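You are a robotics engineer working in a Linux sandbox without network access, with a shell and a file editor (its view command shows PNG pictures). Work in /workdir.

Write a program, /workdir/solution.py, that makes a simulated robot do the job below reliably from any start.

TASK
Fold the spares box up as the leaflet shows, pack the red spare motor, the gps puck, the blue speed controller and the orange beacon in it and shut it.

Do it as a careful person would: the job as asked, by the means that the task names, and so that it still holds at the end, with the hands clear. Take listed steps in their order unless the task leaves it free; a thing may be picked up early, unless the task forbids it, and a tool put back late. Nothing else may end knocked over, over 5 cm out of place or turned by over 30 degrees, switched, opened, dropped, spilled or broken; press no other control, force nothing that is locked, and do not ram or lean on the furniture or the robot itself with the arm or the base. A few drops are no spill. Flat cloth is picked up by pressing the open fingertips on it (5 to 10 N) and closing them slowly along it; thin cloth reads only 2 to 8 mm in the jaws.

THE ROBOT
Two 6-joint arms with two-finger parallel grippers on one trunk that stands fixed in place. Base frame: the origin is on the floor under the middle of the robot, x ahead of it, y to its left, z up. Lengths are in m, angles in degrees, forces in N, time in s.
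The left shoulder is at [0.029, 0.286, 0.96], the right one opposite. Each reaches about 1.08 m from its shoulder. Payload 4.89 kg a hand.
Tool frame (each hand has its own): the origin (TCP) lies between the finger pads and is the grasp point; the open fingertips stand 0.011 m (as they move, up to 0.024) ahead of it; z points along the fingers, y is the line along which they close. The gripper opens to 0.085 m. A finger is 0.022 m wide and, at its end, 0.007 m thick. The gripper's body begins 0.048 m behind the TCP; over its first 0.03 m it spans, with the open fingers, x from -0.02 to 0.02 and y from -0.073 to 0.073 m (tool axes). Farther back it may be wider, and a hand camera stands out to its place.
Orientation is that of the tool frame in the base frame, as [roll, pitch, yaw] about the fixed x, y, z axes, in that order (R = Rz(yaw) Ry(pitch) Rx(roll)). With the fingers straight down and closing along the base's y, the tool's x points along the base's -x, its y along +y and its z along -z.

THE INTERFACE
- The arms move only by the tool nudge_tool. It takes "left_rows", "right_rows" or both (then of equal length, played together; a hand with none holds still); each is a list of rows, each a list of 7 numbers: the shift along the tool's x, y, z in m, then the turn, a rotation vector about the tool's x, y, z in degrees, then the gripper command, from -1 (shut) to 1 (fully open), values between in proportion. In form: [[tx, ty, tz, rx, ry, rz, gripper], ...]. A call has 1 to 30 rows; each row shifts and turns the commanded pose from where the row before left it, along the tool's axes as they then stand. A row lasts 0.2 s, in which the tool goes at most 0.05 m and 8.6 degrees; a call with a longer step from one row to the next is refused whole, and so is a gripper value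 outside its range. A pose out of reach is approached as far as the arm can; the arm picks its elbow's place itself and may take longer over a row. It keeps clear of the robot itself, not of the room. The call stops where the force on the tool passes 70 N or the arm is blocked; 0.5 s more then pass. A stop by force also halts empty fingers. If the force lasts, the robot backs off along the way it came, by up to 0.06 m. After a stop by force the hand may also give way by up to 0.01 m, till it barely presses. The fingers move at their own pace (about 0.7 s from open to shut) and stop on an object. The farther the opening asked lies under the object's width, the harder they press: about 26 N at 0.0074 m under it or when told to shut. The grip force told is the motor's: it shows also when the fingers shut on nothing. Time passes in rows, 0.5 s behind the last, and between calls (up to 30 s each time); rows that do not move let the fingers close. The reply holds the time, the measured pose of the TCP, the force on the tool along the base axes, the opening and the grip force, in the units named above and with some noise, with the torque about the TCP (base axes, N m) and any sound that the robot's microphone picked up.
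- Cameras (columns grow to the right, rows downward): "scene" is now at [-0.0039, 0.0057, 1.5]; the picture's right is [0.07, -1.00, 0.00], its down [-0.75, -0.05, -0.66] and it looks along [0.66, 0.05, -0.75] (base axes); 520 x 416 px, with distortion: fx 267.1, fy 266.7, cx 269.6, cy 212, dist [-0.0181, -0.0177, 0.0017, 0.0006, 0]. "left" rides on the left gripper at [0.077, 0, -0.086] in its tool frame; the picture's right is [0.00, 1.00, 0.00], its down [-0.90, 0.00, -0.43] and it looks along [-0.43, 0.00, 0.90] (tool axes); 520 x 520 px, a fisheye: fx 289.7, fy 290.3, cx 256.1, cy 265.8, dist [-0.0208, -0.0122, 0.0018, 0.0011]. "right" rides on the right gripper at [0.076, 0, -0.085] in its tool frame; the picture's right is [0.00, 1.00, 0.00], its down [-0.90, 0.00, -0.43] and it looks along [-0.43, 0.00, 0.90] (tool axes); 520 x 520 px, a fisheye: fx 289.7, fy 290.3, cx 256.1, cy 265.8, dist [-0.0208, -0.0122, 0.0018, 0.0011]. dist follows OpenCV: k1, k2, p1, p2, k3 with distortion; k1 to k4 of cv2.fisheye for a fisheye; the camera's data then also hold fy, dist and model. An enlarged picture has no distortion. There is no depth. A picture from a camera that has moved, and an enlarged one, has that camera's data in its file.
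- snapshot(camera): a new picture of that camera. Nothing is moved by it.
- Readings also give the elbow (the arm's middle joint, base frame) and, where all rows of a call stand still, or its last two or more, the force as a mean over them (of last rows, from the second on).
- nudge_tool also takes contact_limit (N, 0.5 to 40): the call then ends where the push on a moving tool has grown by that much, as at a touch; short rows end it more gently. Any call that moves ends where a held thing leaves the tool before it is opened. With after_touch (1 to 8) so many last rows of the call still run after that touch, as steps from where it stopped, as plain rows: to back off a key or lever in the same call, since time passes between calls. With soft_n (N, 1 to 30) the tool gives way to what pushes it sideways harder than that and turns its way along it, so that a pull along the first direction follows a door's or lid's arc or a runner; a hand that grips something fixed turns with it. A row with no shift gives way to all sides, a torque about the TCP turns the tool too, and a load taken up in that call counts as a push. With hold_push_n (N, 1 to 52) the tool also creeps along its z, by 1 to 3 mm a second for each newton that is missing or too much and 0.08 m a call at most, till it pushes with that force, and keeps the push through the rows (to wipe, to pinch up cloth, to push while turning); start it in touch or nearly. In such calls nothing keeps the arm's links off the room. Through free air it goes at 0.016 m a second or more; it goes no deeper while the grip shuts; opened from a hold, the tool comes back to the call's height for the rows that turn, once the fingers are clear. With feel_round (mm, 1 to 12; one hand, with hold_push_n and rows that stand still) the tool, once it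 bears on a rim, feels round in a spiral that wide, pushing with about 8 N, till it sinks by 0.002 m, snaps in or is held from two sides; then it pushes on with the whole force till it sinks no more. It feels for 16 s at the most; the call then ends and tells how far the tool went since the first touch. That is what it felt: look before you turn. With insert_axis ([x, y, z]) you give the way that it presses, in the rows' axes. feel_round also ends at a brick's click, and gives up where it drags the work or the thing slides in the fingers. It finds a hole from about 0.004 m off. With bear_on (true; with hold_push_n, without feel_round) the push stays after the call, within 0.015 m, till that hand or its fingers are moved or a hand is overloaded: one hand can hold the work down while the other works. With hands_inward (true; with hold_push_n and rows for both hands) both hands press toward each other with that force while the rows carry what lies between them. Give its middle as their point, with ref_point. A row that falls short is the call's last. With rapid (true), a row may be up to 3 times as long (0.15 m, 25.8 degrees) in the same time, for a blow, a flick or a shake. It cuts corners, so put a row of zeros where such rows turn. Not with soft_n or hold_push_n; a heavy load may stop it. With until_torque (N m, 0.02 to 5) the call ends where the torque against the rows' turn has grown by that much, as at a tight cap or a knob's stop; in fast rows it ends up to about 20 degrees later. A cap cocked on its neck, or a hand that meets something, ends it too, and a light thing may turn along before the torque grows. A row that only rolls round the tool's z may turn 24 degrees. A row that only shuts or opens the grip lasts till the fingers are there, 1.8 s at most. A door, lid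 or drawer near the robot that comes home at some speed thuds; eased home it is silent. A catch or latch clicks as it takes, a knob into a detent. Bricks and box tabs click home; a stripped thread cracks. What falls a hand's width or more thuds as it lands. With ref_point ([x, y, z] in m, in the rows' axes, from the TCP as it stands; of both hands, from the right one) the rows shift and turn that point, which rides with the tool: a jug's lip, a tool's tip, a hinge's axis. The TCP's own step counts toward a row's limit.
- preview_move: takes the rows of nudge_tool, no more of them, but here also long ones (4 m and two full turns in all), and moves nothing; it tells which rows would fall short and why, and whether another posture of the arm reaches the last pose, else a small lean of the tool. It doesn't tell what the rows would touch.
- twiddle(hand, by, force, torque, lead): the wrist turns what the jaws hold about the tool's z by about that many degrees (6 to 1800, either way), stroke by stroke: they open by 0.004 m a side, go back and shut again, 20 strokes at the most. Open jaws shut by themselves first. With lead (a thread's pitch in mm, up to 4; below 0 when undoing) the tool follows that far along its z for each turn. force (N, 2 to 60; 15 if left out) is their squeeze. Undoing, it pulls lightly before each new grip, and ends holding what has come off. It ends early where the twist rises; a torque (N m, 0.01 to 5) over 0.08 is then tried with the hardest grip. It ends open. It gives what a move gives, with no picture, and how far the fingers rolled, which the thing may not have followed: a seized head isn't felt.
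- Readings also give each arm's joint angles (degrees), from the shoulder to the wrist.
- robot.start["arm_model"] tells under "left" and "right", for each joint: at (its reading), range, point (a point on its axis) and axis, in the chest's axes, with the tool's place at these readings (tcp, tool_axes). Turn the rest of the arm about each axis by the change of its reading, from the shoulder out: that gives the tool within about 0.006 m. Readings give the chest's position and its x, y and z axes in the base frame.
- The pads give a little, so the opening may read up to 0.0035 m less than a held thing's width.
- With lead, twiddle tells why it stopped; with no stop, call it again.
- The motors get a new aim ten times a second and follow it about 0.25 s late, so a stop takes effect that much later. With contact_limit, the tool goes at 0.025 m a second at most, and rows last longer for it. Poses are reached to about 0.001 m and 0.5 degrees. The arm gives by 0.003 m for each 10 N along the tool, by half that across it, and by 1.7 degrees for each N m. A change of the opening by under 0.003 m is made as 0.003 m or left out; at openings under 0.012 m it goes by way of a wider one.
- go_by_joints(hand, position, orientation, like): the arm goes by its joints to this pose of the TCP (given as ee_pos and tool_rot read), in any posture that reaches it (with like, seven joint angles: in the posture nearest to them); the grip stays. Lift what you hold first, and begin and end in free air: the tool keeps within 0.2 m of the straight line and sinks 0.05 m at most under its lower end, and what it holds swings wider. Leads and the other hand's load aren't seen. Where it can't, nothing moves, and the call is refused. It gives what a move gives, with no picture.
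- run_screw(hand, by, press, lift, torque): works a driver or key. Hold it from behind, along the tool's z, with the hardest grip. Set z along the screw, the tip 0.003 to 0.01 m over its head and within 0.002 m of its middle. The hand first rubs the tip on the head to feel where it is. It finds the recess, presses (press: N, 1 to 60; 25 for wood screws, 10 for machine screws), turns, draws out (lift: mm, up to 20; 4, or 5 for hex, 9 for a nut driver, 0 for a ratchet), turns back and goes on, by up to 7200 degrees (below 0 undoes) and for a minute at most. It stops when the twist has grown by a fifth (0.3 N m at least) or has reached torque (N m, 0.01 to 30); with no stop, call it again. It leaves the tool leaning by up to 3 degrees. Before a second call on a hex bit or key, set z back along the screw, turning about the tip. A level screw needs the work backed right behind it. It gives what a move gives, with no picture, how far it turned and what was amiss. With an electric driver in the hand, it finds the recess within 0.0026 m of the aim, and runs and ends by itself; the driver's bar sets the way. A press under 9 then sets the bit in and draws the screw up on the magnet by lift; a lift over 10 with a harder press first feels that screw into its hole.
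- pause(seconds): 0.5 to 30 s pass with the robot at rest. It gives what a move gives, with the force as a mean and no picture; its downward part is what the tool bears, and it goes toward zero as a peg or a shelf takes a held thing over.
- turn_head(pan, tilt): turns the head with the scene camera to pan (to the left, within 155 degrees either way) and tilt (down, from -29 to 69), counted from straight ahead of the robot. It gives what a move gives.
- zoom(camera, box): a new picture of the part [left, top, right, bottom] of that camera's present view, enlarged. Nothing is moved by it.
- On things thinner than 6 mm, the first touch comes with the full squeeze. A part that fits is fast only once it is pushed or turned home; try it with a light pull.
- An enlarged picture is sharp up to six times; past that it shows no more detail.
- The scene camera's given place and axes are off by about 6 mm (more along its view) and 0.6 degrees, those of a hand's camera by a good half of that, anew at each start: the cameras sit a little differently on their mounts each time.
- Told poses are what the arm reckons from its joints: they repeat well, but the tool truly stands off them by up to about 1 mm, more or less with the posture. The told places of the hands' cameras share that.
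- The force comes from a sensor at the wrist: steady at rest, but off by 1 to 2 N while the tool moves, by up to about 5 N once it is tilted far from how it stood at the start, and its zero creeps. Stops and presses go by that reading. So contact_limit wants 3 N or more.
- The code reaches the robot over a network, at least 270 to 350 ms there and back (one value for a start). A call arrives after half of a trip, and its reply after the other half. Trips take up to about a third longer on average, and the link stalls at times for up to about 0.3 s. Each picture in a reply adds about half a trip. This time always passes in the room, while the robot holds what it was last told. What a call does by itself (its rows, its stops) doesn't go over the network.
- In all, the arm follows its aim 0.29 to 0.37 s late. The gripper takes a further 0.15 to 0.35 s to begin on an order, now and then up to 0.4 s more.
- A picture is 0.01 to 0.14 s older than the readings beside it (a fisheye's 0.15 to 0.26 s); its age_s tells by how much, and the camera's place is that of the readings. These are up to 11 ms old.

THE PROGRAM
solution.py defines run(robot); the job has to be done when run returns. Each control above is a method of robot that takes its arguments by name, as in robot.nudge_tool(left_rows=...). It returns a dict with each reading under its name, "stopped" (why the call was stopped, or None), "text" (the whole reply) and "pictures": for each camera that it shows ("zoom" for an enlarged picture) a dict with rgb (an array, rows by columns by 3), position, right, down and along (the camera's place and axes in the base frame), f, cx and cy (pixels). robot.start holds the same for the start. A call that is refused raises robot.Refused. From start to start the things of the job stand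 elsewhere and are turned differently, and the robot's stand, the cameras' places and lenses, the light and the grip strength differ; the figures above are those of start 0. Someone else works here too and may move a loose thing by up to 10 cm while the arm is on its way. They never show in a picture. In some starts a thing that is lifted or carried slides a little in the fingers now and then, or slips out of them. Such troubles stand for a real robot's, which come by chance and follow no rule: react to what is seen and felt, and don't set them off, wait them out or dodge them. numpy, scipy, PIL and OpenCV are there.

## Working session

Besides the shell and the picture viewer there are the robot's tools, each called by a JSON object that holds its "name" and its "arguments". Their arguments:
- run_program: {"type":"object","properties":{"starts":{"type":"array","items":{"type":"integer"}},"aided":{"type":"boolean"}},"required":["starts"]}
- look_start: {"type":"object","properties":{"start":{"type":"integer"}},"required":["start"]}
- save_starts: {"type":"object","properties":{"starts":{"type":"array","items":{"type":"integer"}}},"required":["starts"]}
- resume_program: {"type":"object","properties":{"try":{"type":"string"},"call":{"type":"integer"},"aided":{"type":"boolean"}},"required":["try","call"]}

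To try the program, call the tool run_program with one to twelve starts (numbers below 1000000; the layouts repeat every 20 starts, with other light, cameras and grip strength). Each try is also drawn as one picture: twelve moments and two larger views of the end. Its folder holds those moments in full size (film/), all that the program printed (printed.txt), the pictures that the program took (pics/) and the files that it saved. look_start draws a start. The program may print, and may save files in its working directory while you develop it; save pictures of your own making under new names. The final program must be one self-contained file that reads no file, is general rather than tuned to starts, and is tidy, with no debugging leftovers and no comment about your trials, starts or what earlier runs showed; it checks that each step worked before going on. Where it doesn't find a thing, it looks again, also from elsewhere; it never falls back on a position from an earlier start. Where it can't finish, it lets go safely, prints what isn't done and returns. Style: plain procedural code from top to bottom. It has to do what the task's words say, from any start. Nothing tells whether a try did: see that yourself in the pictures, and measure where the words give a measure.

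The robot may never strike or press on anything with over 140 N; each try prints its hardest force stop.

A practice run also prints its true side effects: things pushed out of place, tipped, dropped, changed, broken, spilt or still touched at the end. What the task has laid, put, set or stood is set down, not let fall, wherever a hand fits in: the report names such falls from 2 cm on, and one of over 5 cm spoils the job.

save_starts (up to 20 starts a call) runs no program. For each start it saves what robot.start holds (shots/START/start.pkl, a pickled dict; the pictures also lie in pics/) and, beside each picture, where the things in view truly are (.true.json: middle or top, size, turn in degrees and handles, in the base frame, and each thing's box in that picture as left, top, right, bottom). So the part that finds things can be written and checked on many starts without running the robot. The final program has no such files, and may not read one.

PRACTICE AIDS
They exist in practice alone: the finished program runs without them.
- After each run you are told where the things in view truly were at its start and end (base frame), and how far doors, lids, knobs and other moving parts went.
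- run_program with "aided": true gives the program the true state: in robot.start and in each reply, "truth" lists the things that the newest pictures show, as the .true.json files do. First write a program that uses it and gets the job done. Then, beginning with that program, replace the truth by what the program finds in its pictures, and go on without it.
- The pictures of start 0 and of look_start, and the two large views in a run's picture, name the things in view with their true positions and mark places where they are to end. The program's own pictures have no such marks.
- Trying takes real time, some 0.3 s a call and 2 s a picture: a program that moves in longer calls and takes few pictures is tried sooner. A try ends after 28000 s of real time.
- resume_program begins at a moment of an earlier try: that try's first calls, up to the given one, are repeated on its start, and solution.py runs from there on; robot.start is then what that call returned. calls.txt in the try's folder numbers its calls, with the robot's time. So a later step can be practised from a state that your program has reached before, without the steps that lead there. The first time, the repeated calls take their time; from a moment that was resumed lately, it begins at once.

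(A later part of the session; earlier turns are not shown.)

```bash
cd /workdir; (python3 dev/t14.py 044_start21 044_start20 044_start25 > /tmp/o1 2>&1 & python3 dev/t14.py 044_start33 044_start29 043_start17 > /tmp/o2 2>&1; wait); cat /tmp/o1 /tmp/o2 | cut -c1-620; for s in 20 21 22 23 24 25 26 27 29 30 32 33; do echo -n "$s: "; grep -h "SURVEY\|CALIB" runs/044_start$s/log.txt | grep -o " q[0-9.]*" | sort | head -1 | tr '\n' ' '; grep -h "SURVEY" runs/044_start$s/log.txt | grep -o "max [0-9.]*" | sort -k2 -n | tail -1; done
```

```text
044/21 | C q0.92 e0.9 | C q0.98 e0.9 | 87/87 -13/-13 -13/-13 q97 e0.6 h0.2 | 87/86 -12/-12 -12/-12 q90 e1.1 h0.6 | 82/81 81/80 88/88 89/87 q99 e0.7 h0.4 | 81/80 81/80 87/87 88/87 q98 e0.8 h0.3 | 53/52 56/57 q99 e1.0 h0.4 | 90/90 q94 e0.7 h0.3 | 90/89 q97 e0.8 h0.4 | 40/ q97 e0.6 h0.2 | 40/ 101/100 q94 e1.0 h0.3 | 40/ 102/101 q94 e0.8 h0.2 | 40/ 58/ q94 e1.1 h0.2 | 0/ 42/ q93 e0.5 h0.2
044/20 | C q0.99 e0.9 | C q0.99 e0.7 | 87/87 -12/-12 -12/-12 q98 e0.6 h0.4 | 87/86 -13/-12 -12/-12 q98 e0.9 h0.4 | 81/81 80/80 88/87 89/87 q98 e1.1 h0.3 | 82/81 81/80 87/88 88/87 q98 e0.7 h0.2 | 53/52 56/57 q97 e1.1 h0.3 | 90/90 q97 e1.5 h0.4 | 90/89 q97 e1.1 h0.4 | 39/ q96 e1.4 h0.2 | 39/ 103/102 q96 e1.6 h0.2 | 39/ 102/100 q96 e1.5 h0.1 | 39/ 57/ q94 e1.2 h0.2 | 0/ 42/ q92 e0.9 h0.1 | 87/ 91/93 q99 e1.4 h0.2
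044/25 | C q0.99 e1.8 | C q0.99 e1.5 | 87/86 -13/-13 -12/-13 q97 e1.6 h0.3 | 86/85 -9/-9 -9/-9 q97 e1.7 h0.4 | 81/80 80/79 88/88 93/88 q99 e1.7 h0.2 | 82/82 80/80 87/87 88/87 q99 e1.9 h0.2 | 53/52 54/57 q98 e1.6 h0.3 | 90/90 q96 e1.9 h0.2 | 90/89 q97 e2.0 h0.2 | 40/ q97 e1.6 h0.2 | 40/ 102/101 q95 e1.9 h0.2 | 40/ 103/102 q95 e1.8 h0.1 | 39/ 56/ q95 e2.0 h0.2 | 0/ 43/ q97 e1.5 h0.1 | 87/ 90/93 q100 e1.9 h0.1
044/33 | C q0.91 e1.1 | C q0.98 e1.5 | 87/86 -12/-12 -12/-12 q97 e1.1 h0.4 | 87/86 -12/-12 -12/-12 q97 e0.6 h0.3 | 81/80 80/79 88/87 90/88 q98 e1.1 h0.3 | 81/80 81/80 87/87 88/88 q98 e1.1 h0.3 | 53/52 55/57 q96 e1.3 h0.4 | 90/90 q97 e0.7 h0.4 | 90/89 q96 e0.8 h0.4 | 39/ q97 e0.9 h0.4 | 39/ 102/102 q97 e1.2 h0.4 | 39/ 102/101 q95 e1.3 h0.2 | 39/ 58/ q96 e1.7 h0.3 | 0/ 42/ q96 e0.3 h0.1 | 87/ 90/93 q97 e0.8 h0.2
044/29 | C q0.97 e0.8 | C q0.99 e1.1 | 87/86 -13/-12 -12/-12 q98 e0.8 h0.3 | 87/86 -13/-12 -12/-12 q99 e1.2 h0.3 | 80/80 82/81 88/88 87/85 q96 e0.9 h0.2 | 82/81 82/81 87/87 88/87 q97 e1.1 h0.1 | 53/52 56/57 q97 e1.3 h0.2 | 90/90 q97 e1.0 h0.2 | 90/89 q96 e1.1 h0.2 | 39/ q98 e1.0 h0.3 | 39/ 102/102 q98 e0.8 h0.2 | 39/ 103/100 q95 e0.7 h0.2 | 39/ 58/ q95 e0.7 h0.2 | -0/ 42/ q91 e0.9 h0.2 | 87/ 90/93 q100 e1.0 h0.3
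043/17 | C q0.96 e1.4 | C q0.98 e0.9 | 87/86 -13/-13 -12/-13 q98 e0.6 h0.2 | 87/86 -12/-11 -11/-11 q99 e1.1 h0.4 | 80/80 81/80 88/88 90/88 q98 e0.8 h0.3 | 82/81 82/81 87/87 87/86 q98 e1.4 h0.2 | 53/52 53/56 q99 e1.2 h0.2 | 90/90 q98 e1.2 h0.5 | 90/89 q97 e1.4 h0.3 | 39/ q97 e1.3 h0.3 | 39/ 102/101 q97 e1.4 h0.2 | 39/ 101/99 q93 e1.3 h0.2 | 39/ 56/ q96 e0.7 h0.1 | 0/ 43/ q96 e0.8 h0.1 | 87/ 95/93 q97 e0.6 h0.2
20:  q0.92 max 1.6
21:  q0.51 max 36.2
22:  q0.95 max 1.5
23:  q0.95 max 1.4
24:  q0.96 max 2.5
25:  q0.95 max 2.1
26:  q0.95 max 2.5
27:  q0.93 max 1.3
29:  q0.90 max 1.3
30:  q0.96 max 1.6
32:  q0.92 max 1.6
33:  q0.93 max 1.7
```

```bash
cd /workdir; python3 dev/mock.py 2>&1 | tail -1 | cut -c1-120; cp final.py solution.py; cp final.py dev/final_v1.py; grep -n "#" solution.py | cut -c1-150; grep -c "truth\|open(" solution.py
```

```text
feel 15; aside 22; slide 12; side 36; side 36; ears 41; ears 41; front 38; tabs 26; back 30; wing 37; wing 37; flap 34; 
13:SHOULDERS = {'left': (60, 420), 'right': (60, -420)}    # where each arm's upright first axis stands
14:LOW_REACH, HIGH_REACH = 885, 845                        # from there, at the table and well above it
35:# ---------------------------------------------------------------- the shapes of the things
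84:# A thing holds its shape and all that is known of its place: x, y, z, yaw and its panels' angles.
125:# ---------------------------------------------------------------- pictures
127:# How each camera sits off its told place: a shift and a rotation vector.
375:# ---------------------------------------------------------------- moving the hands
377:# A pose is (place of the TCP, rotation of the tool, opening). AIM holds each hand's commanded pose.
494:        # Open fingers that spring back from a press look to the robot as if they had lost something.
596:# ---------------------------------------------------------------- keeping track of the box
598:ROLE = {}       # which hand works at the box's 'front' and which at its 'rear'
642:    # The print on the lid would pass for edges.
726:    # The arms' own errors differ with their posture, so the last word goes to the views used from here on.
733:# ---------------------------------------------------------------- moving the spares
735:# A zone is (thing, X from, X to, Y from, Y to, height): a block that is fixed in the thing's frame.
960:        # The fingers slip on the card, most of all in turning it, so they go farther than it has to.
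994:# ---------------------------------------------------------------- folding
1247:# ---------------------------------------------------------------- packing
1292:# ---------------------------------------------------------------- the job
0
```

{"name": "run_program", "arguments": {"starts": [100,101,104,108,111,113,114,115,116,117,118,119]}}

```text
start 100: the program ran to its end; ended at 859 s after 370 calls; force stops 0; side effects: none; picture: runs/046_start100/film.png
truly, at the start (base frame, m): spares box middle [0.698, -0.055, 0.741], turned 5.0 degrees; red spare motor middle [0.729, -0.283, 0.751], turned 52.0 degrees; spares box inside top [0.698, -0.053, 0.743], turned 5.0 degrees; gps puck middle [0.532, -0.303, 0.749], turned 104.0 degrees; blue speed controller middle [0.825, 0.25, 0.748], turned 11.0 degrees; orange beacon middle [0.528, 0.295, 0.749], turned 56.0 degrees; spares box lid flap middle [0.675, 0.233, 0.741], turned to 0.0 degrees (shut 90.0, open 0.0); spares box left lid wing middle [0.577, 0.137, 0.741], turned to 0.0 degrees (shut 90.0, open 0.0); spares box lid middle [0.683, 0.142, 0.741], turned to 0.0 degrees (shut 90.0, open 0.0); spares box inner wall middle [0.711, -0.211, 0.741], turned to 0.0 degrees (shut 90.0, open 0.0); spares box left front ear middle [0.591, -0.166, 0.741], turned to -0.0 degrees (shut 90.0, open 0.0); spares box wall top middle [0.709, -0.183, 0.741], turned to -0.0 degrees (shut 90.0, open 0.0); spares box right lid wing middle [0.788, 0.154, 0.741], turned to 0.0 degrees (shut 90.0, open 0.0); spares box front wall middle [0.706, -0.155, 0.741], turned to -0.0 degrees (shut 90.0, open 0.0); spares box back wall middle [0.69, 0.046, 0.741], turned to -0.0 degrees (shut 90.0, open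 0.0); spares box left back ear middle [0.575, 0.037, 0.741], turned to 0.0 degrees (shut 90.0, open 0.0)
truly, at the end (base frame, m): spares box wall top middle [0.581, -0.133, 0.791], turned to 87.8 degrees (shut 90.0, open 0.0); spares box front wall middle [0.581, -0.137, 0.766], turned to 89.4 degrees (shut 90.0, open 0.0); spares box inner wall middle [0.581, -0.13, 0.767], turned to 91.3 degrees (shut 90.0, open 0.0); spares box lid flap middle [0.581, -0.125, 0.769], turned to 86.5 degrees (shut 90.0, open 0.0); orange push-on propeller middle [0.607, 0.675, 0.761], turned 0.0 degrees; spares box left side middle [0.489, -0.061, 0.766], turned to 89.6 degrees (shut 90.0, open 0.0); spares box left lid wing middle [0.497, -0.057, 0.771], turned to 100.2 degrees (shut 90.0, open 0.0); green push-on propeller middle [0.657, 0.675, 0.761], turned 0.0 degrees; spares box lid middle [0.58, -0.053, 0.79], turned to 93.2 degrees (shut 90.0, open 0.0)
truly, parts that move: spares box lid flap turns from 90 (shut) to 0 (open) degrees: 0 at the start, 0 to 94.6 on the way, 86.5 at the end; spares box left lid wing turns from 90 (shut) to 0 (open) degrees: 0 at the start, 0 to 169.3 on the way, 100.2 at the end; spares box lid turns from 90 (shut) to 0 (open) degrees: 0 at the start, -0.1 to 93.2 on the way, 93.2 at the end; spares box inner wall turns from 90 (shut) to 0 (open) degrees: 0 at the start, 0 to 108.7 on the way, 91.3 at the end; spares box left front ear turns from 90 (shut) to 0 (open) degrees: -0 at the start, -27.9 to 149.3 on the way, 89.6 at the end; spares box wall top turns from 90 (shut) to 0 (open) degrees: -0 at the start, -0 to 98.9 on the way, 87.8 at the end; spares box right lid wing turns from 90 (shut) to 0 (open) degrees: 0 at the start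, 0 to 170.9 on the way, 100.9 at the end; spares box front wall turns from 90 (shut) to 0 (open) degrees: -0 at the start, -0.2 to 90.9 on the way, 89.4 at the end

start 101: the program ran to its end; ended at 757 s after 351 calls; force stops 0; side effects: none; picture: runs/046_start101/film.png
truly, at the start (base frame, m): spares box middle [0.585, 0.008, 0.741], turned 31.0 degrees; red spare motor middle [0.59, -0.287, 0.751], turned -37.0 degrees; spares box inside top [0.584, 0.01, 0.743], turned 31.0 degrees; gps puck middle [0.797, -0.193, 0.749], turned 148.0 degrees; blue speed controller middle [0.829, 0.245, 0.748], turned -18.0 degrees; orange beacon middle [0.745, 0.293, 0.749], turned -22.0 degrees; spares box right lid wing middle [0.574, 0.234, 0.741], turned to 0.0 degrees (shut 90.0, open 0.0); spares box left front ear middle [0.537, -0.139, 0.741], turned to -0.0 degrees (shut 90.0, open 0.0); spares box lid flap middle [0.438, 0.257, 0.741], turned to 0.0 degrees (shut 90.0, open 0.0); spares box lid middle [0.485, 0.178, 0.741], turned to -0.0 degrees (shut 90.0, open 0.0); spares box inner wall middle [0.664, -0.127, 0.741], turned to -0.0 degrees (shut 90.0, open 0.0); spares box wall top middle [0.65, -0.103, 0.741], turned to -0.0 degrees (shut 90.0, open 0.0); spares box right back ear middle [0.634, 0.154, 0.741], turned to 0.0 degrees (shut 90.0, open 0.0); spares box front wall middle [0.636, -0.079, 0.741], turned to -0.0 degrees (shut 90.0, open 0.0); spares box back wall middle [0.533, 0.095, 0.741], turned to -0.0 degrees (shut 90.0, open 0.0); spares box left side middle [0.485, -0.051, 0.741], turned to 0.0 degrees (shut 90.0, open 0.0)
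truly, at the end (base frame, m): spares box middle [0.574, -0.05, 0.741], turned 1.0 degrees; spares box wall top middle [0.575, -0.124, 0.791], turned to 86.9 degrees (shut 90.0, open 0.0); spares box front wall middle [0.575, -0.127, 0.766], turned to 89.4 degrees (shut 90.0, open 0.0); spares box inner wall middle [0.575, -0.12, 0.767], turned to 92.3 degrees (shut 90.0, open 0.0); spares box lid flap middle [0.575, -0.115, 0.769], turned to 86.6 degrees (shut 90.0, open 0.0); orange push-on propeller middle [0.607, 0.675, 0.761], turned 0.0 degrees; green push-on propeller middle [0.657, 0.675, 0.761], turned 0.0 degrees; spares box left side middle [0.483, -0.051, 0.766], turned to 89.5 degrees (shut 90.0, open 0.0); spares box left lid wing middle [0.491, -0.047, 0.771], turned to 101.1 degrees (shut 90.0, open 0.0); spares box lid middle [0.574, -0.043, 0.79], turned to 93.0 degrees (shut 90.0, open 0.0)
truly, parts that move: spares box right lid wing turns from 90 (shut) to 0 (open) degrees: 0 at the start, 0 to 168.9 on the way, 99.9 at the end; spares box left front ear turns from 90 (shut) to 0 (open) degrees: -0 at the start, -26.8 to 150.6 on the way, 89.6 at the end; spares box lid flap turns from 90 (shut) to 0 (open) degrees: 0 at the start, 0 to 99.4 on the way, 86.6 at the end; spares box lid turns from 90 (shut) to 0 (open) degrees: -0 at the start, -0.1 to 93 on the way, 93 at the end; spares box inner wall turns from 90 (shut) to 0 (open) degrees: -0 at the start, -0 to 108.9 on the way, 92.3 at the end; spares box wall top turns from 90 (shut) to 0 (open) degrees: -0 at the start, -0 to 98.8 on the way, 86.9 at the end; spares box right back ear turns from 90 (shut) to 0 (open) degrees: 0 at the start, -26.7 to 150.8 on the way, 89.4 at the end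; spares box front wall turns from 90 (shut) to 0 (open) degrees: -0 at the start, -0.2 to 90.5 on the way, 89.4 at the end

start 104: the program ran to its end; ended at 765 s after 347 calls; force stops 0; side effects: none; picture: runs/046_start104/film.png
truly, at the start (base frame, m): spares box middle [0.529, 0.025, 0.741], turned 154.0 degrees; red spare motor middle [0.584, -0.314, 0.751], turned 10.0 degrees; spares box inside top [0.528, 0.024, 0.743], turned 154.0 degrees; gps puck middle [0.725, -0.21, 0.749], turned -36.0 degrees; blue speed controller middle [0.5, 0.308, 0.748], turned -68.0 degrees; orange beacon middle [0.652, 0.247, 0.749], turned 10.0 degrees; spares box left lid wing middle [0.536, -0.201, 0.741], turned to 0.0 degrees (shut 90.0, open 0.0); spares box inner wall middle [0.597, 0.166, 0.741], turned to -0.0 degrees (shut 90.0, open 0.0); spares box wall top middle [0.585, 0.142, 0.741], turned to -0.0 degrees (shut 90.0, open 0.0); spares box left back ear middle [0.589, -0.116, 0.741], turned to 0.0 degrees (shut 90.0, open 0.0); gps mast middle [0.827, 0.567, 0.79], turned 90.0 degrees; spares box front wall middle [0.573, 0.117, 0.741], turned to -0.0 degrees (shut 90.0, open 0.0); spares box left front ear middle [0.678, 0.067, 0.741], turned to -0.0 degrees (shut 90.0, open 0.0); gold thumb nut middle [0.762, 0.565, 0.759], turned 90.0 degrees; spares box lid flap middle [0.403, -0.234, 0.741], turned to 0.0 degrees (shut 90.0, open 0.0); box leaflet middle [0.898, -0.114, 0.873], turned -90.0 degrees
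truly, at the end (base frame, m): spares box middle [0.521, 0.059, 0.741], turned 179.0 degrees; spares box inside top [0.521, 0.057, 0.743], turned 179.0 degrees; orange push-on propeller middle [0.557, 0.625, 0.761], turned 0.0 degrees; spares box wall top middle [0.522, 0.132, 0.791], turned to 88.0 degrees (shut 90.0, open 0.0); spares box front wall middle [0.522, 0.136, 0.766], turned to 89.4 degrees (shut 90.0, open 0.0); green push-on propeller middle [0.607, 0.625, 0.761], turned 0.0 degrees; spares box inner wall middle [0.522, 0.129, 0.767], turned to 91.1 degrees (shut 90.0, open 0.0); spares box lid flap middle [0.522, 0.124, 0.768], turned to 86.5 degrees (shut 90.0, open 0.0); green push-on propeller middle [0.657, 0.625, 0.761], turned 0.0 degrees; spares box right side middle [0.429, 0.06, 0.766], turned to 89.4 degrees (shut 90.0, open 0.0); spares box lid middle [0.521, 0.052, 0.79], turned to 93.2 degrees (shut 90.0, open 0.0); spares box right lid wing middle [0.437, 0.056, 0.771], turned to 99.6 degrees (shut 90.0, open 0.0); propeller board middle [0.697, 0.625, 0.754], turned -90.0 degrees; gold thumb nut middle [0.762, 0.565, 0.759], turned 90.0 degrees; spares box left lid wing middle [0.604, 0.053, 0.771], turned to 101.0 degrees (shut 90.0, open 0.0); spares box left side middle [0.612, 0.058, 0.766], turned to 89.6 degrees (shut 90.0, open 0.0)
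truly, parts that move: spares box left lid wing turns from 90 (shut) to 0 (open) degrees: 0 at the start, 0 to 170.7 on the way, 101 at the end; spares box inner wall turns from 90 (shut) to 0 (open) degrees: -0 at the start, -0 to 108.7 on the way, 91.1 at the end; spares box wall top turns from 90 (shut) to 0 (open) degrees: -0 at the start, -0 to 98.4 on the way, 88 at the end; spares box left back ear turns from 90 (shut) to 0 (open) degrees: 0 at the start, -27.9 to 148.3 on the way, 89.4 at the end; spares box front wall turns from 90 (shut) to 0 (open) degrees: -0 at the start, -0.2 to 90.7 on the way, 89.4 at the end; spares box left front ear turns from 90 (shut) to 0 (open) degrees: -0 at the start, -27.9 to 147 on the way, 89.6 at the end; spares box lid flap turns from 90 (shut) to 0 (open) degrees: 0 at the start, 0 to 98.8 on the way, 86.5 at the end; spares box right front ear turns from 90 (shut) to 0 (open) degrees: -0 at the start, -20.7 to 150.5 on the way, 89.6 at the end

start 108: the program ran to its end; ended at 852 s after 385 calls; force stops 1, the hardest at 70 N; side effects: none; picture: runs/046_start108/film.png
truly, at the start (base frame, m): spares box middle [0.569, 0.116, 0.741], turned 8.0 degrees; red spare motor middle [0.592, -0.108, 0.751], turned -3.0 degrees; spares box inside top [0.569, 0.118, 0.743], turned 8.0 degrees; gps puck middle [0.759, -0.135, 0.749], turned 88.0 degrees; blue speed controller middle [0.745, 0.323, 0.748], turned -34.0 degrees; orange beacon middle [0.756, 0.101, 0.749], turned -1.0 degrees; spares box right lid wing middle [0.647, 0.329, 0.741], turned to 0.0 degrees (shut 90.0, open 0.0); spares box lid flap middle [0.53, 0.402, 0.741], turned to 0.0 degrees (shut 90.0, open 0.0); spares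 box lid middle [0.543, 0.311, 0.741], turned to 0.0 degrees (shut 90.0, open 0.0); spares box right back ear middle [0.671, 0.232, 0.741], turned to 0.0 degrees (shut 90.0, open 0.0); spares box back wall middle [0.556, 0.216, 0.741], turned to 0.0 degrees (shut 90.0, open 0.0); spares box left lid wing middle [0.437, 0.3, 0.741], turned to 0.0 degrees (shut 90.0, open 0.0); spares box right side middle [0.685, 0.132, 0.741], turned to 0.0 degrees (shut 90.0, open 0.0); spares box left back ear middle [0.441, 0.2, 0.741], turned to 0.0 degrees (shut 90.0, open 0.0); light switch rocker middle [1.036, -0.3, 1.193], turned to 7.0 degrees (shut -7.0, open 7.0); spares box inner wall middle [0.591, -0.039, 0.741], turned to 0.0 degrees (shut 90.0, open 0.0)
truly, at the end (base frame, m): spares box middle [0.522, -0.074, 0.741], turned -1.0 degrees; spares box wall top middle [0.521, -0.148, 0.791], turned to 87.2 degrees (shut 90.0, open 0.0); spares box front wall middle [0.521, -0.151, 0.766], turned to 89.4 degrees (shut 90.0, open 0.0); spares box inner wall middle [0.521, -0.144, 0.767], turned to 92.0 degrees (shut 90.0, open 0.0); spares box lid flap middle [0.521, -0.14, 0.768], turned to 86.4 degrees (shut 90.0, open 0.0); spares box lid middle [0.522, -0.067, 0.789], turned to 93.3 degrees (shut 90.0, open 0.0); spares box left side middle [0.43, -0.073, 0.766], turned to 89.4 degrees (shut 90.0, open 0.0); spares box left lid wing middle [0.438, -0.069, 0.771], turned to 101.0 degrees (shut 90.0, open 0.0); orange push-on propeller middle [0.557, 0.725, 0.761], turned 0.0 degrees; spares box right side middle [0.613, -0.076, 0.766], turned to 89.5 degrees (shut 90.0, open 0.0); green push-on propeller middle [0.607, 0.725, 0.761], turned 0.0 degrees
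truly, parts that move: spares box right lid wing turns from 90 (shut) to 0 (open) degrees: 0 at the start, 0 to 171.8 on the way, 101.6 at the end; spares box lid flap turns from 90 (shut) to 0 (open) degrees: 0 at the start, 0 to 101.6 on the way, 86.4 at the end; spares box lid turns from 90 (shut) to 0 (open) degrees: 0 at the start, -6.9 to 93.3 on the way, 93.3 at the end; spares box right back ear turns from 90 (shut) to 0 (open) degrees: 0 at the start, -30.3 to 150.7 on the way, 89.4 at the end; spares box back wall turns from 90 (shut) to 0 (open) degrees: 0 at the start, -0.6 to 90.5 on the way, 87.5 at the end; spares box left lid wing turns from 90 (shut) to 0 (open) degrees: 0 at the start, 0 to 170.6 on the way, 101 at the end; spares box right side turns from 90 (shut) to 0 (open) degrees: 0 at the start, 0 to 147.4 on the way, 89.5 at the end; spares box left back ear turns from 90 (shut) to 0 (open) degrees: 0 at the start, -27.9 to 151.9 on the way, 89.4 at the end
While packing: the grip missed the red spare motor.
While trying to shut the lid: stopped in row 15 (right hand): the force on the tool passed its limit at 70 N (the readings are from after the stop).
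It did not work to shut the lid.

start 111: the program ran to its end; ended at 726 s after 348 calls; force stops 0; side effects: none; picture: runs/046_start111/film.png
truly, at the start (base frame, m): spares box middle [0.499, 0.129, 0.741], turned 162.0 degrees; red spare motor middle [0.45, -0.218, 0.751], turned 9.0 degrees; spares box inside top [0.499, 0.127, 0.743], turned 162.0 degrees; gps puck middle [0.676, -0.16, 0.749], turned 94.0 degrees; blue speed controller middle [0.567, 0.379, 0.748], turned -26.0 degrees; orange beacon middle [0.707, 0.331, 0.749], turned -47.0 degrees; spares box inner wall middle [0.549, 0.277, 0.741], turned to -0.0 degrees (shut 90.0, open 0.0); spares box wall top middle [0.54, 0.251, 0.741], turned to -0.0 degrees (shut 90.0, open 0.0); spares box front wall middle [0.531, 0.225, 0.741], turned to -0.0 degrees (shut 90.0, open 0.0); spares box left lid wing middle [0.536, -0.095, 0.741], turned to 0.0 degrees (shut 90.0, open 0.0); spares box right front ear middle [0.421, 0.263, 0.741], turned to -0.0 degrees (shut 90.0, open 0.0); spares box left front ear middle [0.642, 0.189, 0.741], turned to -0.0 degrees (shut 90.0, open 0.0); spares box lid flap middle [0.408, -0.145, 0.741], turned to 0.0 degrees (shut 90.0, open 0.0); spares box lid middle [0.437, -0.058, 0.741], turned to -0.0 degrees (shut 90.0, open 0.0); spares box left back ear middle [0.577, -0.003, 0.741], turned to 0.0 degrees (shut 90.0, open 0.0); spares box right side middle [0.389, 0.166, 0.741], turned to 0.0 degrees (shut 90.0, open 0.0)
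truly, at the end (base frame, m): spares box wall top middle [0.518, 0.211, 0.791], turned to 87.9 degrees (shut 90.0, open 0.0); spares box front wall middle [0.518, 0.214, 0.766], turned to 89.4 degrees (shut 90.0, open 0.0); spares box inner wall middle [0.518, 0.207, 0.767], turned to 91.3 degrees (shut 90.0, open 0.0); spares box lid flap middle [0.518, 0.202, 0.769], turned to 86.5 degrees (shut 90.0, open 0.0); spares box lid middle [0.519, 0.13, 0.79], turned to 93.2 degrees (shut 90.0, open 0.0); spares box right lid wing middle [0.435, 0.132, 0.771], turned to 100.4 degrees (shut 90.0, open 0.0); spares box right side middle [0.427, 0.136, 0.766], turned to 89.6 degrees (shut 90.0, open 0.0); spares box left side middle [0.611, 0.138, 0.766], turned to 89.5 degrees (shut 90.0, open 0.0); spares box right back ear middle [0.456, 0.063, 0.766], turned to 89.4 degrees (shut 90.0, open 0.0); spares box back wall middle [0.52, 0.059, 0.766], turned to 87.5 degrees (shut 90.0, open 0.0); orange push-on propeller middle [0.557, 0.725, 0.761], turned 0.0 degrees; green push-on propeller middle [0.607, 0.725, 0.761], turned 0.0 degrees
truly, parts that move: spares box inner wall turns from 90 (shut) to 0 (open) degrees: -0 at the start, -0 to 108.7 on the way, 91.3 at the end; spares box wall top turns from 90 (shut) to 0 (open) degrees: -0 at the start, -0 to 97 on the way, 87.9 at the end; spares box front wall turns from 90 (shut) to 0 (open) degrees: -0 at the start, -0.2 to 91 on the way, 89.4 at the end; spares box left lid wing turns from 90 (shut) to 0 (open) degrees: 0 at the start, 0 to 169.4 on the way, 100.1 at the end; spares box right front ear turns from 90 (shut) to 0 (open) degrees: -0 at the start, -28.2 to 149.9 on the way, 89.6 at the end; spares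 box left front ear turns from 90 (shut) to 0 (open) degrees: -0 at the start, -26.8 to 149.5 on the way, 89.6 at the end; spares box lid flap turns from 90 (shut) to 0 (open) degrees: 0 at the start, 0 to 96.9 on the way, 86.5 at the end; spares box lid turns from 90 (shut) to 0 (open) degrees: -0 at the start, -0.1 to 93.2 on the way, 93.2 at the end

start 113: the program ran to its end; ended at 892 s after 418 calls; force stops 0; side effects: none; picture: runs/046_start113/film.png
truly, at the start (base frame, m): spares box middle [0.471, -0.061, 0.741], turned 152.0 degrees; red spare motor middle [0.615, -0.274, 0.751], turned 179.0 degrees; spares box inside top [0.47, -0.062, 0.743], turned 152.0 degrees; gps puck middle [0.662, -0.348, 0.749], turned -4.0 degrees; blue speed controller middle [0.458, 0.191, 0.748], turned -98.0 degrees; orange beacon middle [0.543, 0.186, 0.749], turned 132.0 degrees; spares box left lid wing middle [0.472, -0.287, 0.741], turned to 0.0 degrees (shut 90.0, open 0.0); spares box left back ear middle [0.527, -0.204, 0.741], turned to 0.0 degrees (shut 90.0, open 0.0); spares box lid middle [0.379, -0.236, 0.741], turned to -0.0 degrees (shut 90.0, open 0.0); spares box inner wall middle [0.544, 0.078, 0.741], turned to -0.0 degrees (shut 90.0, open 0.0); spares box lid flap middle [0.337, -0.317, 0.741], turned to 0.0 degrees (shut 90.0, open 0.0); spares box wall top middle [0.531, 0.054, 0.741], turned to -0.0 degrees (shut 90.0, open 0.0); spares box left side middle [0.574, -0.115, 0.741], turned to 0.0 degrees (shut 90.0, open 0.0); gps mast middle [0.777, 0.517, 0.79], turned 90.0 degrees; box leaflet middle [0.812, -0.006, 0.873], turned -79.0 degrees; spares box back wall middle [0.424, -0.15, 0.741], turned to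 -0.0 degrees (shut 90.0, open 0.0)
truly, at the end (base frame, m): spares box middle [0.507, 0.03, 0.741], turned 179.0 degrees; spares box inside top [0.507, 0.028, 0.743], turned 179.0 degrees; orange push-on propeller middle [0.507, 0.575, 0.761], turned 0.0 degrees; green push-on propeller middle [0.557, 0.575, 0.761], turned 0.0 degrees; green push-on propeller middle [0.607, 0.575, 0.761], turned 0.0 degrees; orange push-on propeller middle [0.657, 0.575, 0.761], turned 0.0 degrees; spares box wall top middle [0.509, 0.103, 0.791], turned to 87.8 degrees (shut 90.0, open 0.0); propeller board middle [0.647, 0.575, 0.754], turned -90.0 degrees; gold thumb nut middle [0.712, 0.515, 0.759], turned 90.0 degrees; spares box right front ear middle [0.446, 0.104, 0.766], turned to 89.6 degrees (shut 90.0, open 0.0); spares box front wall middle [0.509, 0.106, 0.766], turned to 89.4 degrees (shut 90.0, open 0.0); spares box inner wall middle [0.509, 0.099, 0.767], turned to 91.4 degrees (shut 90.0, open 0.0); spares box lid flap middle [0.509, 0.095, 0.768], turned to 86.4 degrees (shut 90.0, open 0.0); gps mast middle [0.777, 0.517, 0.79], turned 90.0 degrees; spares box back wall middle [0.505, -0.048, 0.766], turned to 87.5 degrees (shut 90.0, open 0.0); spares box lid middle [0.507, 0.023, 0.79], turned to 93.2 degrees (shut 90.0, open 0.0)
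truly, parts that move: spares box left lid wing turns from 90 (shut) to 0 (open) degrees: 0 at the start, 0 to 171.3 on the way, 101.1 at the end; spares box left back ear turns from 90 (shut) to 0 (open) degrees: 0 at the start, -27.9 to 146.9 on the way, 89.4 at the end; spares box lid turns from 90 (shut) to 0 (open) degrees: -0 at the start, -0.1 to 93.2 on the way, 93.2 at the end; spares box inner wall turns from 90 (shut) to 0 (open) degrees: -0 at the start, -0 to 108.9 on the way, 91.4 at the end; spares box lid flap turns from 90 (shut) to 0 (open) degrees: 0 at the start, 0 to 98.6 on the way, 86.4 at the end; spares box wall top turns from 90 (shut) to 0 (open) degrees: -0 at the start, -0 to 98.1 on the way, 87.8 at the end; spares box left side turns from 90 (shut) to 0 (open) degrees: 0 at the start, 0 to 146.6 on the way, 89.4 at the end; spares box back wall turns from 90 (shut) to 0 (open) degrees: -0 at the start, -0.7 to 90.5 on the way, 87.5 at the end
While packing: the red spare motor is not where it was seen.

start 114: the program ran to its end; ended at 789 s after 368 calls; force stops 0; side effects: none; picture: runs/046_start114/film.png
truly, at the start (base frame, m): spares box middle [0.47, 0.108, 0.741], turned -164.0 degrees; red spare motor middle [0.415, -0.203, 0.751], turned -156.0 degrees; spares box inside top [0.47, 0.106, 0.743], turned -164.0 degrees; gps puck middle [0.704, -0.019, 0.749], turned -48.0 degrees; blue speed controller middle [0.432, 0.338, 0.748], turned -117.0 degrees; orange beacon middle [0.587, 0.343, 0.749], turned 146.0 degrees; spares box lid flap middle [0.548, -0.17, 0.741], turned to 0.0 degrees (shut 90.0, open 0.0); spares box left lid wing middle [0.626, -0.057, 0.741], turned to 0.0 degrees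 (shut 90.0, open 0.0); spares box lid middle [0.523, -0.082, 0.741], turned to 0.0 degrees (shut 90.0, open 0.0); box leaflet middle [0.868, -0.02, 0.873], turned -89.0 degrees; spares box left front ear middle [0.554, 0.238, 0.741], turned to -0.0 degrees (shut 90.0, open 0.0); spares box left back ear middle [0.609, 0.042, 0.741], turned to 0.0 degrees (shut 90.0, open 0.0); spares box right lid wing middle [0.422, -0.114, 0.741], turned to 0.0 degrees (shut 90.0, open 0.0); spares box back wall middle [0.497, 0.01, 0.741], turned to -0.0 degrees (shut 90.0, open 0.0); gps mast middle [0.777, 0.667, 0.79], turned 90.0 degrees; spares box inner wall middle [0.428, 0.259, 0.741], turned to -0.0 degrees (shut 90.0, open 0.0)
truly, at the end (base frame, m): spares box middle [0.51, 0.064, 0.741], turned 179.0 degrees; spares box wall top middle [0.511, 0.137, 0.791], turned to 87.6 degrees (shut 90.0, open 0.0); spares box front wall middle [0.511, 0.14, 0.766], turned to 89.4 degrees (shut 90.0, open 0.0); spares box inner wall middle [0.511, 0.133, 0.767], turned to 91.6 degrees (shut 90.0, open 0.0); spares box lid flap middle [0.51, 0.129, 0.769], turned to 86.5 degrees (shut 90.0, open 0.0); spares box lid middle [0.51, 0.057, 0.79], turned to 93.2 degrees (shut 90.0, open 0.0); orange push-on propeller middle [0.507, 0.725, 0.761], turned 0.0 degrees; spares box right side middle [0.418, 0.065, 0.766], turned to 89.7 degrees (shut 90.0, open 0.0); spares box right lid wing middle [0.426, 0.06, 0.771], turned to 99.4 degrees (shut 90.0, open 0.0); green push-on propeller middle [0.557, 0.725, 0.761], turned 0.0 degrees; green push-on propeller middle [0.607, 0.725, 0.761], turned 0.0 degrees; spares box left lid wing middle [0.594, 0.058, 0.771], turned to 99.9 degrees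 (shut 90.0, open 0.0); spares box left side middle [0.602, 0.063, 0.766], turned to 89.3 degrees (shut 90.0, open 0.0)
truly, parts that move: spares box lid flap turns from 90 (shut) to 0 (open) degrees: 0 at the start, 0 to 95.7 on the way, 86.5 at the end; spares box left lid wing turns from 90 (shut) to 0 (open) degrees: 0 at the start, 0 to 169.7 on the way, 99.9 at the end; spares box lid turns from 90 (shut) to 0 (open) degrees: 0 at the start, -0.1 to 93.2 on the way, 93.2 at the end; spares box left front ear turns from 90 (shut) to 0 (open) degrees: -0 at the start, -22.5 to 151.3 on the way, 89.6 at the end; spares box left back ear turns from 90 (shut) to 0 (open) degrees: 0 at the start, -22.5 to 150.4 on the way, 89.4 at the end; spares box right lid wing turns from 90 (shut) to 0 (open) degrees: 0 at the start, 0 to 168.1 on the way, 99.4 at the end; spares box back wall turns from 90 (shut) to 0 (open) degrees: -0 at the start, -0.6 to 90.5 on the way, 87.5 at the end; spares box inner wall turns from 90 (shut) to 0 (open) degrees: -0 at the start, -0 to 108.5 on the way, 91.6 at the end

start 115: the program ran to its end; ended at 922 s after 422 calls; force stops 1, the hardest at 70 N; side effects: none; picture: runs/046_start115/film.png
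truly, at the start (base frame, m): spares box middle [0.502, -0.007, 0.741], turned 151.0 degrees; red spare motor middle [0.713, -0.203, 0.751], turned 39.0 degrees; spares box inside top [0.501, -0.009, 0.743], turned 151.0 degrees; gps puck middle [0.638, -0.186, 0.749], turned -41.0 degrees; blue speed controller middle [0.683, 0.219, 0.748], turned -36.0 degrees; orange beacon middle [0.708, 0.129, 0.749], turned 16.0 degrees; spares box inner wall middle [0.577, 0.13, 0.741], turned to 0.0 degrees (shut 90.0, open 0.0); spares box left lid wing middle [0.499, -0.234, 0.741], turned to 0.0 degrees (shut 90.0, open 0.0); spares box left back ear middle [0.555, -0.151, 0.741], turned to 0.0 degrees (shut 90.0, open 0.0); spares box wall top middle [0.564, 0.106, 0.741], turned to -0.0 degrees (shut 90.0, open 0.0); spares box right front ear middle [0.449, 0.138, 0.741], turned to -0.0 degrees (shut 90.0, open 0.0); spares box front wall middle [0.55, 0.081, 0.741], turned to -0.0 degrees (shut 90.0, open 0.0); box leaflet middle [0.877, -0.115, 0.873], turned -88.0 degrees; spares box left side middle [0.604, -0.063, 0.741], turned to 0.0 degrees (shut 90.0, open 0.0); spares box lid middle [0.407, -0.181, 0.741], turned to 0.0 degrees (shut 90.0, open 0.0); spares box left front ear middle [0.653, 0.027, 0.741], turned to -0.0 degrees (shut 90.0, open 0.0)
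truly, at the end (base frame, m): spares box middle [0.507, 0.042, 0.741], turned -180.0 degrees; orange push-on propeller middle [0.507, 0.575, 0.761], turned 0.0 degrees; green push-on propeller middle [0.557, 0.575, 0.761], turned 0.0 degrees; green push-on propeller middle [0.607, 0.575, 0.761], turned 0.0 degrees; spares box wall top middle [0.506, 0.115, 0.791], turned to 87.5 degrees (shut 90.0, open 0.0); orange push-on propeller middle [0.657, 0.575, 0.761], turned 0.0 degrees; propeller board middle [0.647, 0.575, 0.754], turned -90.0 degrees; spares box front wall middle [0.506, 0.119, 0.766], turned to 89.4 degrees (shut 90.0, open 0.0); gold thumb nut middle [0.712, 0.515, 0.759], turned 90.0 degrees; spares box inner wall middle [0.507, 0.111, 0.767], turned to 91.6 degrees (shut 90.0, open 0.0); spares box lid flap middle [0.507, 0.107, 0.769], turned to 86.5 degrees (shut 90.0, open 0.0); gps mast middle [0.777, 0.517, 0.79], turned 90.0 degrees; gold thumb nut middle [0.712, 0.573, 0.759], turned 90.0 degrees; spares box lid middle [0.507, 0.035, 0.79], turned to 93.2 degrees (shut 90.0, open 0.0); spares box right side middle [0.415, 0.041, 0.766], turned to 89.5 degrees (shut 90.0, open 0.0); spares box right lid wing middle [0.423, 0.037, 0.771], turned to 99.7 degrees (shut 90.0, open 0.0)
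truly, parts that move: spares box inner wall turns from 90 (shut) to 0 (open) degrees: 0 at the start, 0 to 108.7 on the way, 91.6 at the end; spares box left lid wing turns from 90 (shut) to 0 (open) degrees: 0 at the start, 0 to 171.6 on the way, 101.3 at the end; spares box left back ear turns from 90 (shut) to 0 (open) degrees: 0 at the start, -27.9 to 149.9 on the way, 89.4 at the end; spares box wall top turns from 90 (shut) to 0 (open) degrees: -0 at the start, -0 to 97.9 on the way, 87.5 at the end; spares box right front ear turns from 90 (shut) to 0 (open) degrees: -0 at the start, -27.9 to 150.6 on the way, 89.6 at the end; spares box front wall turns from 90 (shut) to 0 (open) degrees: -0 at the start, -0.2 to 90.5 on the way, 89.4 at the end; spares box left side turns from 90 (shut) to 0 (open) degrees: 0 at the start, 0 to 146.7 on the way, 89.6 at the end; spares box lid turns from 90 (shut) to 0 (open) degrees: 0 at the start, -6.7 to 93.2 on the way, 93.2 at the end
It did not work to fold a side up.
While packing: the grip missed the orange beacon.
While trying to shut the lid: stopped in row 15 (left hand): the force on the tool passed its limit at 70 N (the readings are from after the stop).
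It did not work to shut the lid.

start 116: the program ran to its end; ended at 765 s after 349 calls; force stops 0; side effects: none; picture: runs/046_start116/film.png
truly, at the start (base frame, m): spares box middle [0.478, -0.025, 0.741], turned -171.0 degrees; red spare motor middle [0.671, -0.268, 0.751], turned -15.0 degrees; spares box inside top [0.479, -0.027, 0.743], turned -171.0 degrees; gps puck middle [0.781, -0.37, 0.749], turned -140.0 degrees; blue speed controller middle [0.699, 0.09, 0.748], turned -141.0 degrees; orange beacon middle [0.695, -0.042, 0.749], turned 178.0 degrees; spares box lid flap middle [0.526, -0.31, 0.741], turned to 0.0 degrees (shut 90.0, open 0.0); spares box left front ear middle [0.576, 0.095, 0.741], turned to -0.0 degrees (shut 90.0, open 0.0); spares box wall top middle [0.457, 0.102, 0.741], turned to -0.0 degrees (shut 90.0, open 0.0); spares box lid middle [0.511, -0.22, 0.741], turned to 0.0 degrees (shut 90.0, open 0.0); spares box front wall middle [0.462, 0.075, 0.741], turned to -0.0 degrees (shut 90.0, open 0.0); spares box inner wall middle [0.453, 0.129, 0.741], turned to -0.0 degrees (shut 90.0, open 0.0); spares box left lid wing middle [0.615, -0.205, 0.741], turned to 0.0 degrees (shut 90.0, open 0.0); spares box left side middle [0.593, -0.006, 0.741], turned to 0.0 degrees (shut 90.0, open 0.0); spares box right lid wing middle [0.407, -0.24, 0.741], turned to 0.0 degrees (shut 90.0, open 0.0); spares box right front ear middle [0.347, 0.057, 0.741], turned to -0.0 degrees (shut 90.0, open 0.0)
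truly, at the end (base frame, m): spares box middle [0.505, 0.023, 0.741], turned -179.0 degrees; orange push-on propeller middle [0.507, 0.575, 0.761], turned 0.0 degrees; green push-on propeller middle [0.557, 0.575, 0.761], turned 0.0 degrees; green push-on propeller middle [0.607, 0.575, 0.761], turned 0.0 degrees; orange push-on propeller middle [0.657, 0.575, 0.761], turned 0.0 degrees; propeller board middle [0.647, 0.575, 0.754], turned -90.0 degrees; spares box wall top middle [0.504, 0.097, 0.791], turned to 86.7 degrees (shut 90.0, open 0.0); gold thumb nut middle [0.712, 0.515, 0.759], turned 90.0 degrees; spares box front wall middle [0.504, 0.1, 0.766], turned to 89.4 degrees (shut 90.0, open 0.0); spares box inner wall middle [0.504, 0.093, 0.767], turned to 92.5 degrees (shut 90.0, open 0.0); gps mast middle [0.777, 0.517, 0.79], turned 90.0 degrees; spares box lid flap middle [0.504, 0.088, 0.769], turned to 86.7 degrees (shut 90.0, open 0.0); gold thumb nut middle [0.712, 0.573, 0.759], turned 90.0 degrees; spares box back wall middle [0.506, -0.054, 0.766], turned to 87.5 degrees (shut 90.0, open 0.0); nose camera middle [0.777, 0.579, 0.763], turned -90.0 degrees; spares box lid middle [0.505, 0.016, 0.79], turned to 92.9 degrees (shut 90.0, open 0.0)
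truly, parts that move: spares box lid flap turns from 90 (shut) to 0 (open) degrees: 0 at the start, 0 to 95.4 on the way, 86.7 at the end; spares box left front ear turns from 90 (shut) to 0 (open) degrees: -0 at the start, -27.2 to 151.2 on the way, 89.6 at the end; spares box wall top turns from 90 (shut) to 0 (open) degrees: -0 at the start, -0 to 98.9 on the way, 86.7 at the end; spares box lid turns from 90 (shut) to 0 (open) degrees: 0 at the start, -0.1 to 92.9 on the way, 92.9 at the end; spares box front wall turns from 90 (shut) to 0 (open) degrees: -0 at the start, -0.2 to 90.8 on the way, 89.4 at the end; spares box inner wall turns from 90 (shut) to 0 (open) degrees: -0 at the start, -0 to 109.1 on the way, 92.5 at the end; spares box left lid wing turns from 90 (shut) to 0 (open) degrees: 0 at the start, 0 to 170.8 on the way, 100.7 at the end; spares box left side turns from 90 (shut) to 0 (open) degrees: 0 at the start, 0 to 145.9 on the way, 89.1 at the end

start 117: the program ran to its end; ended at 790 s after 354 calls; force stops 0; side effects: none; picture: runs/046_start117/film.png
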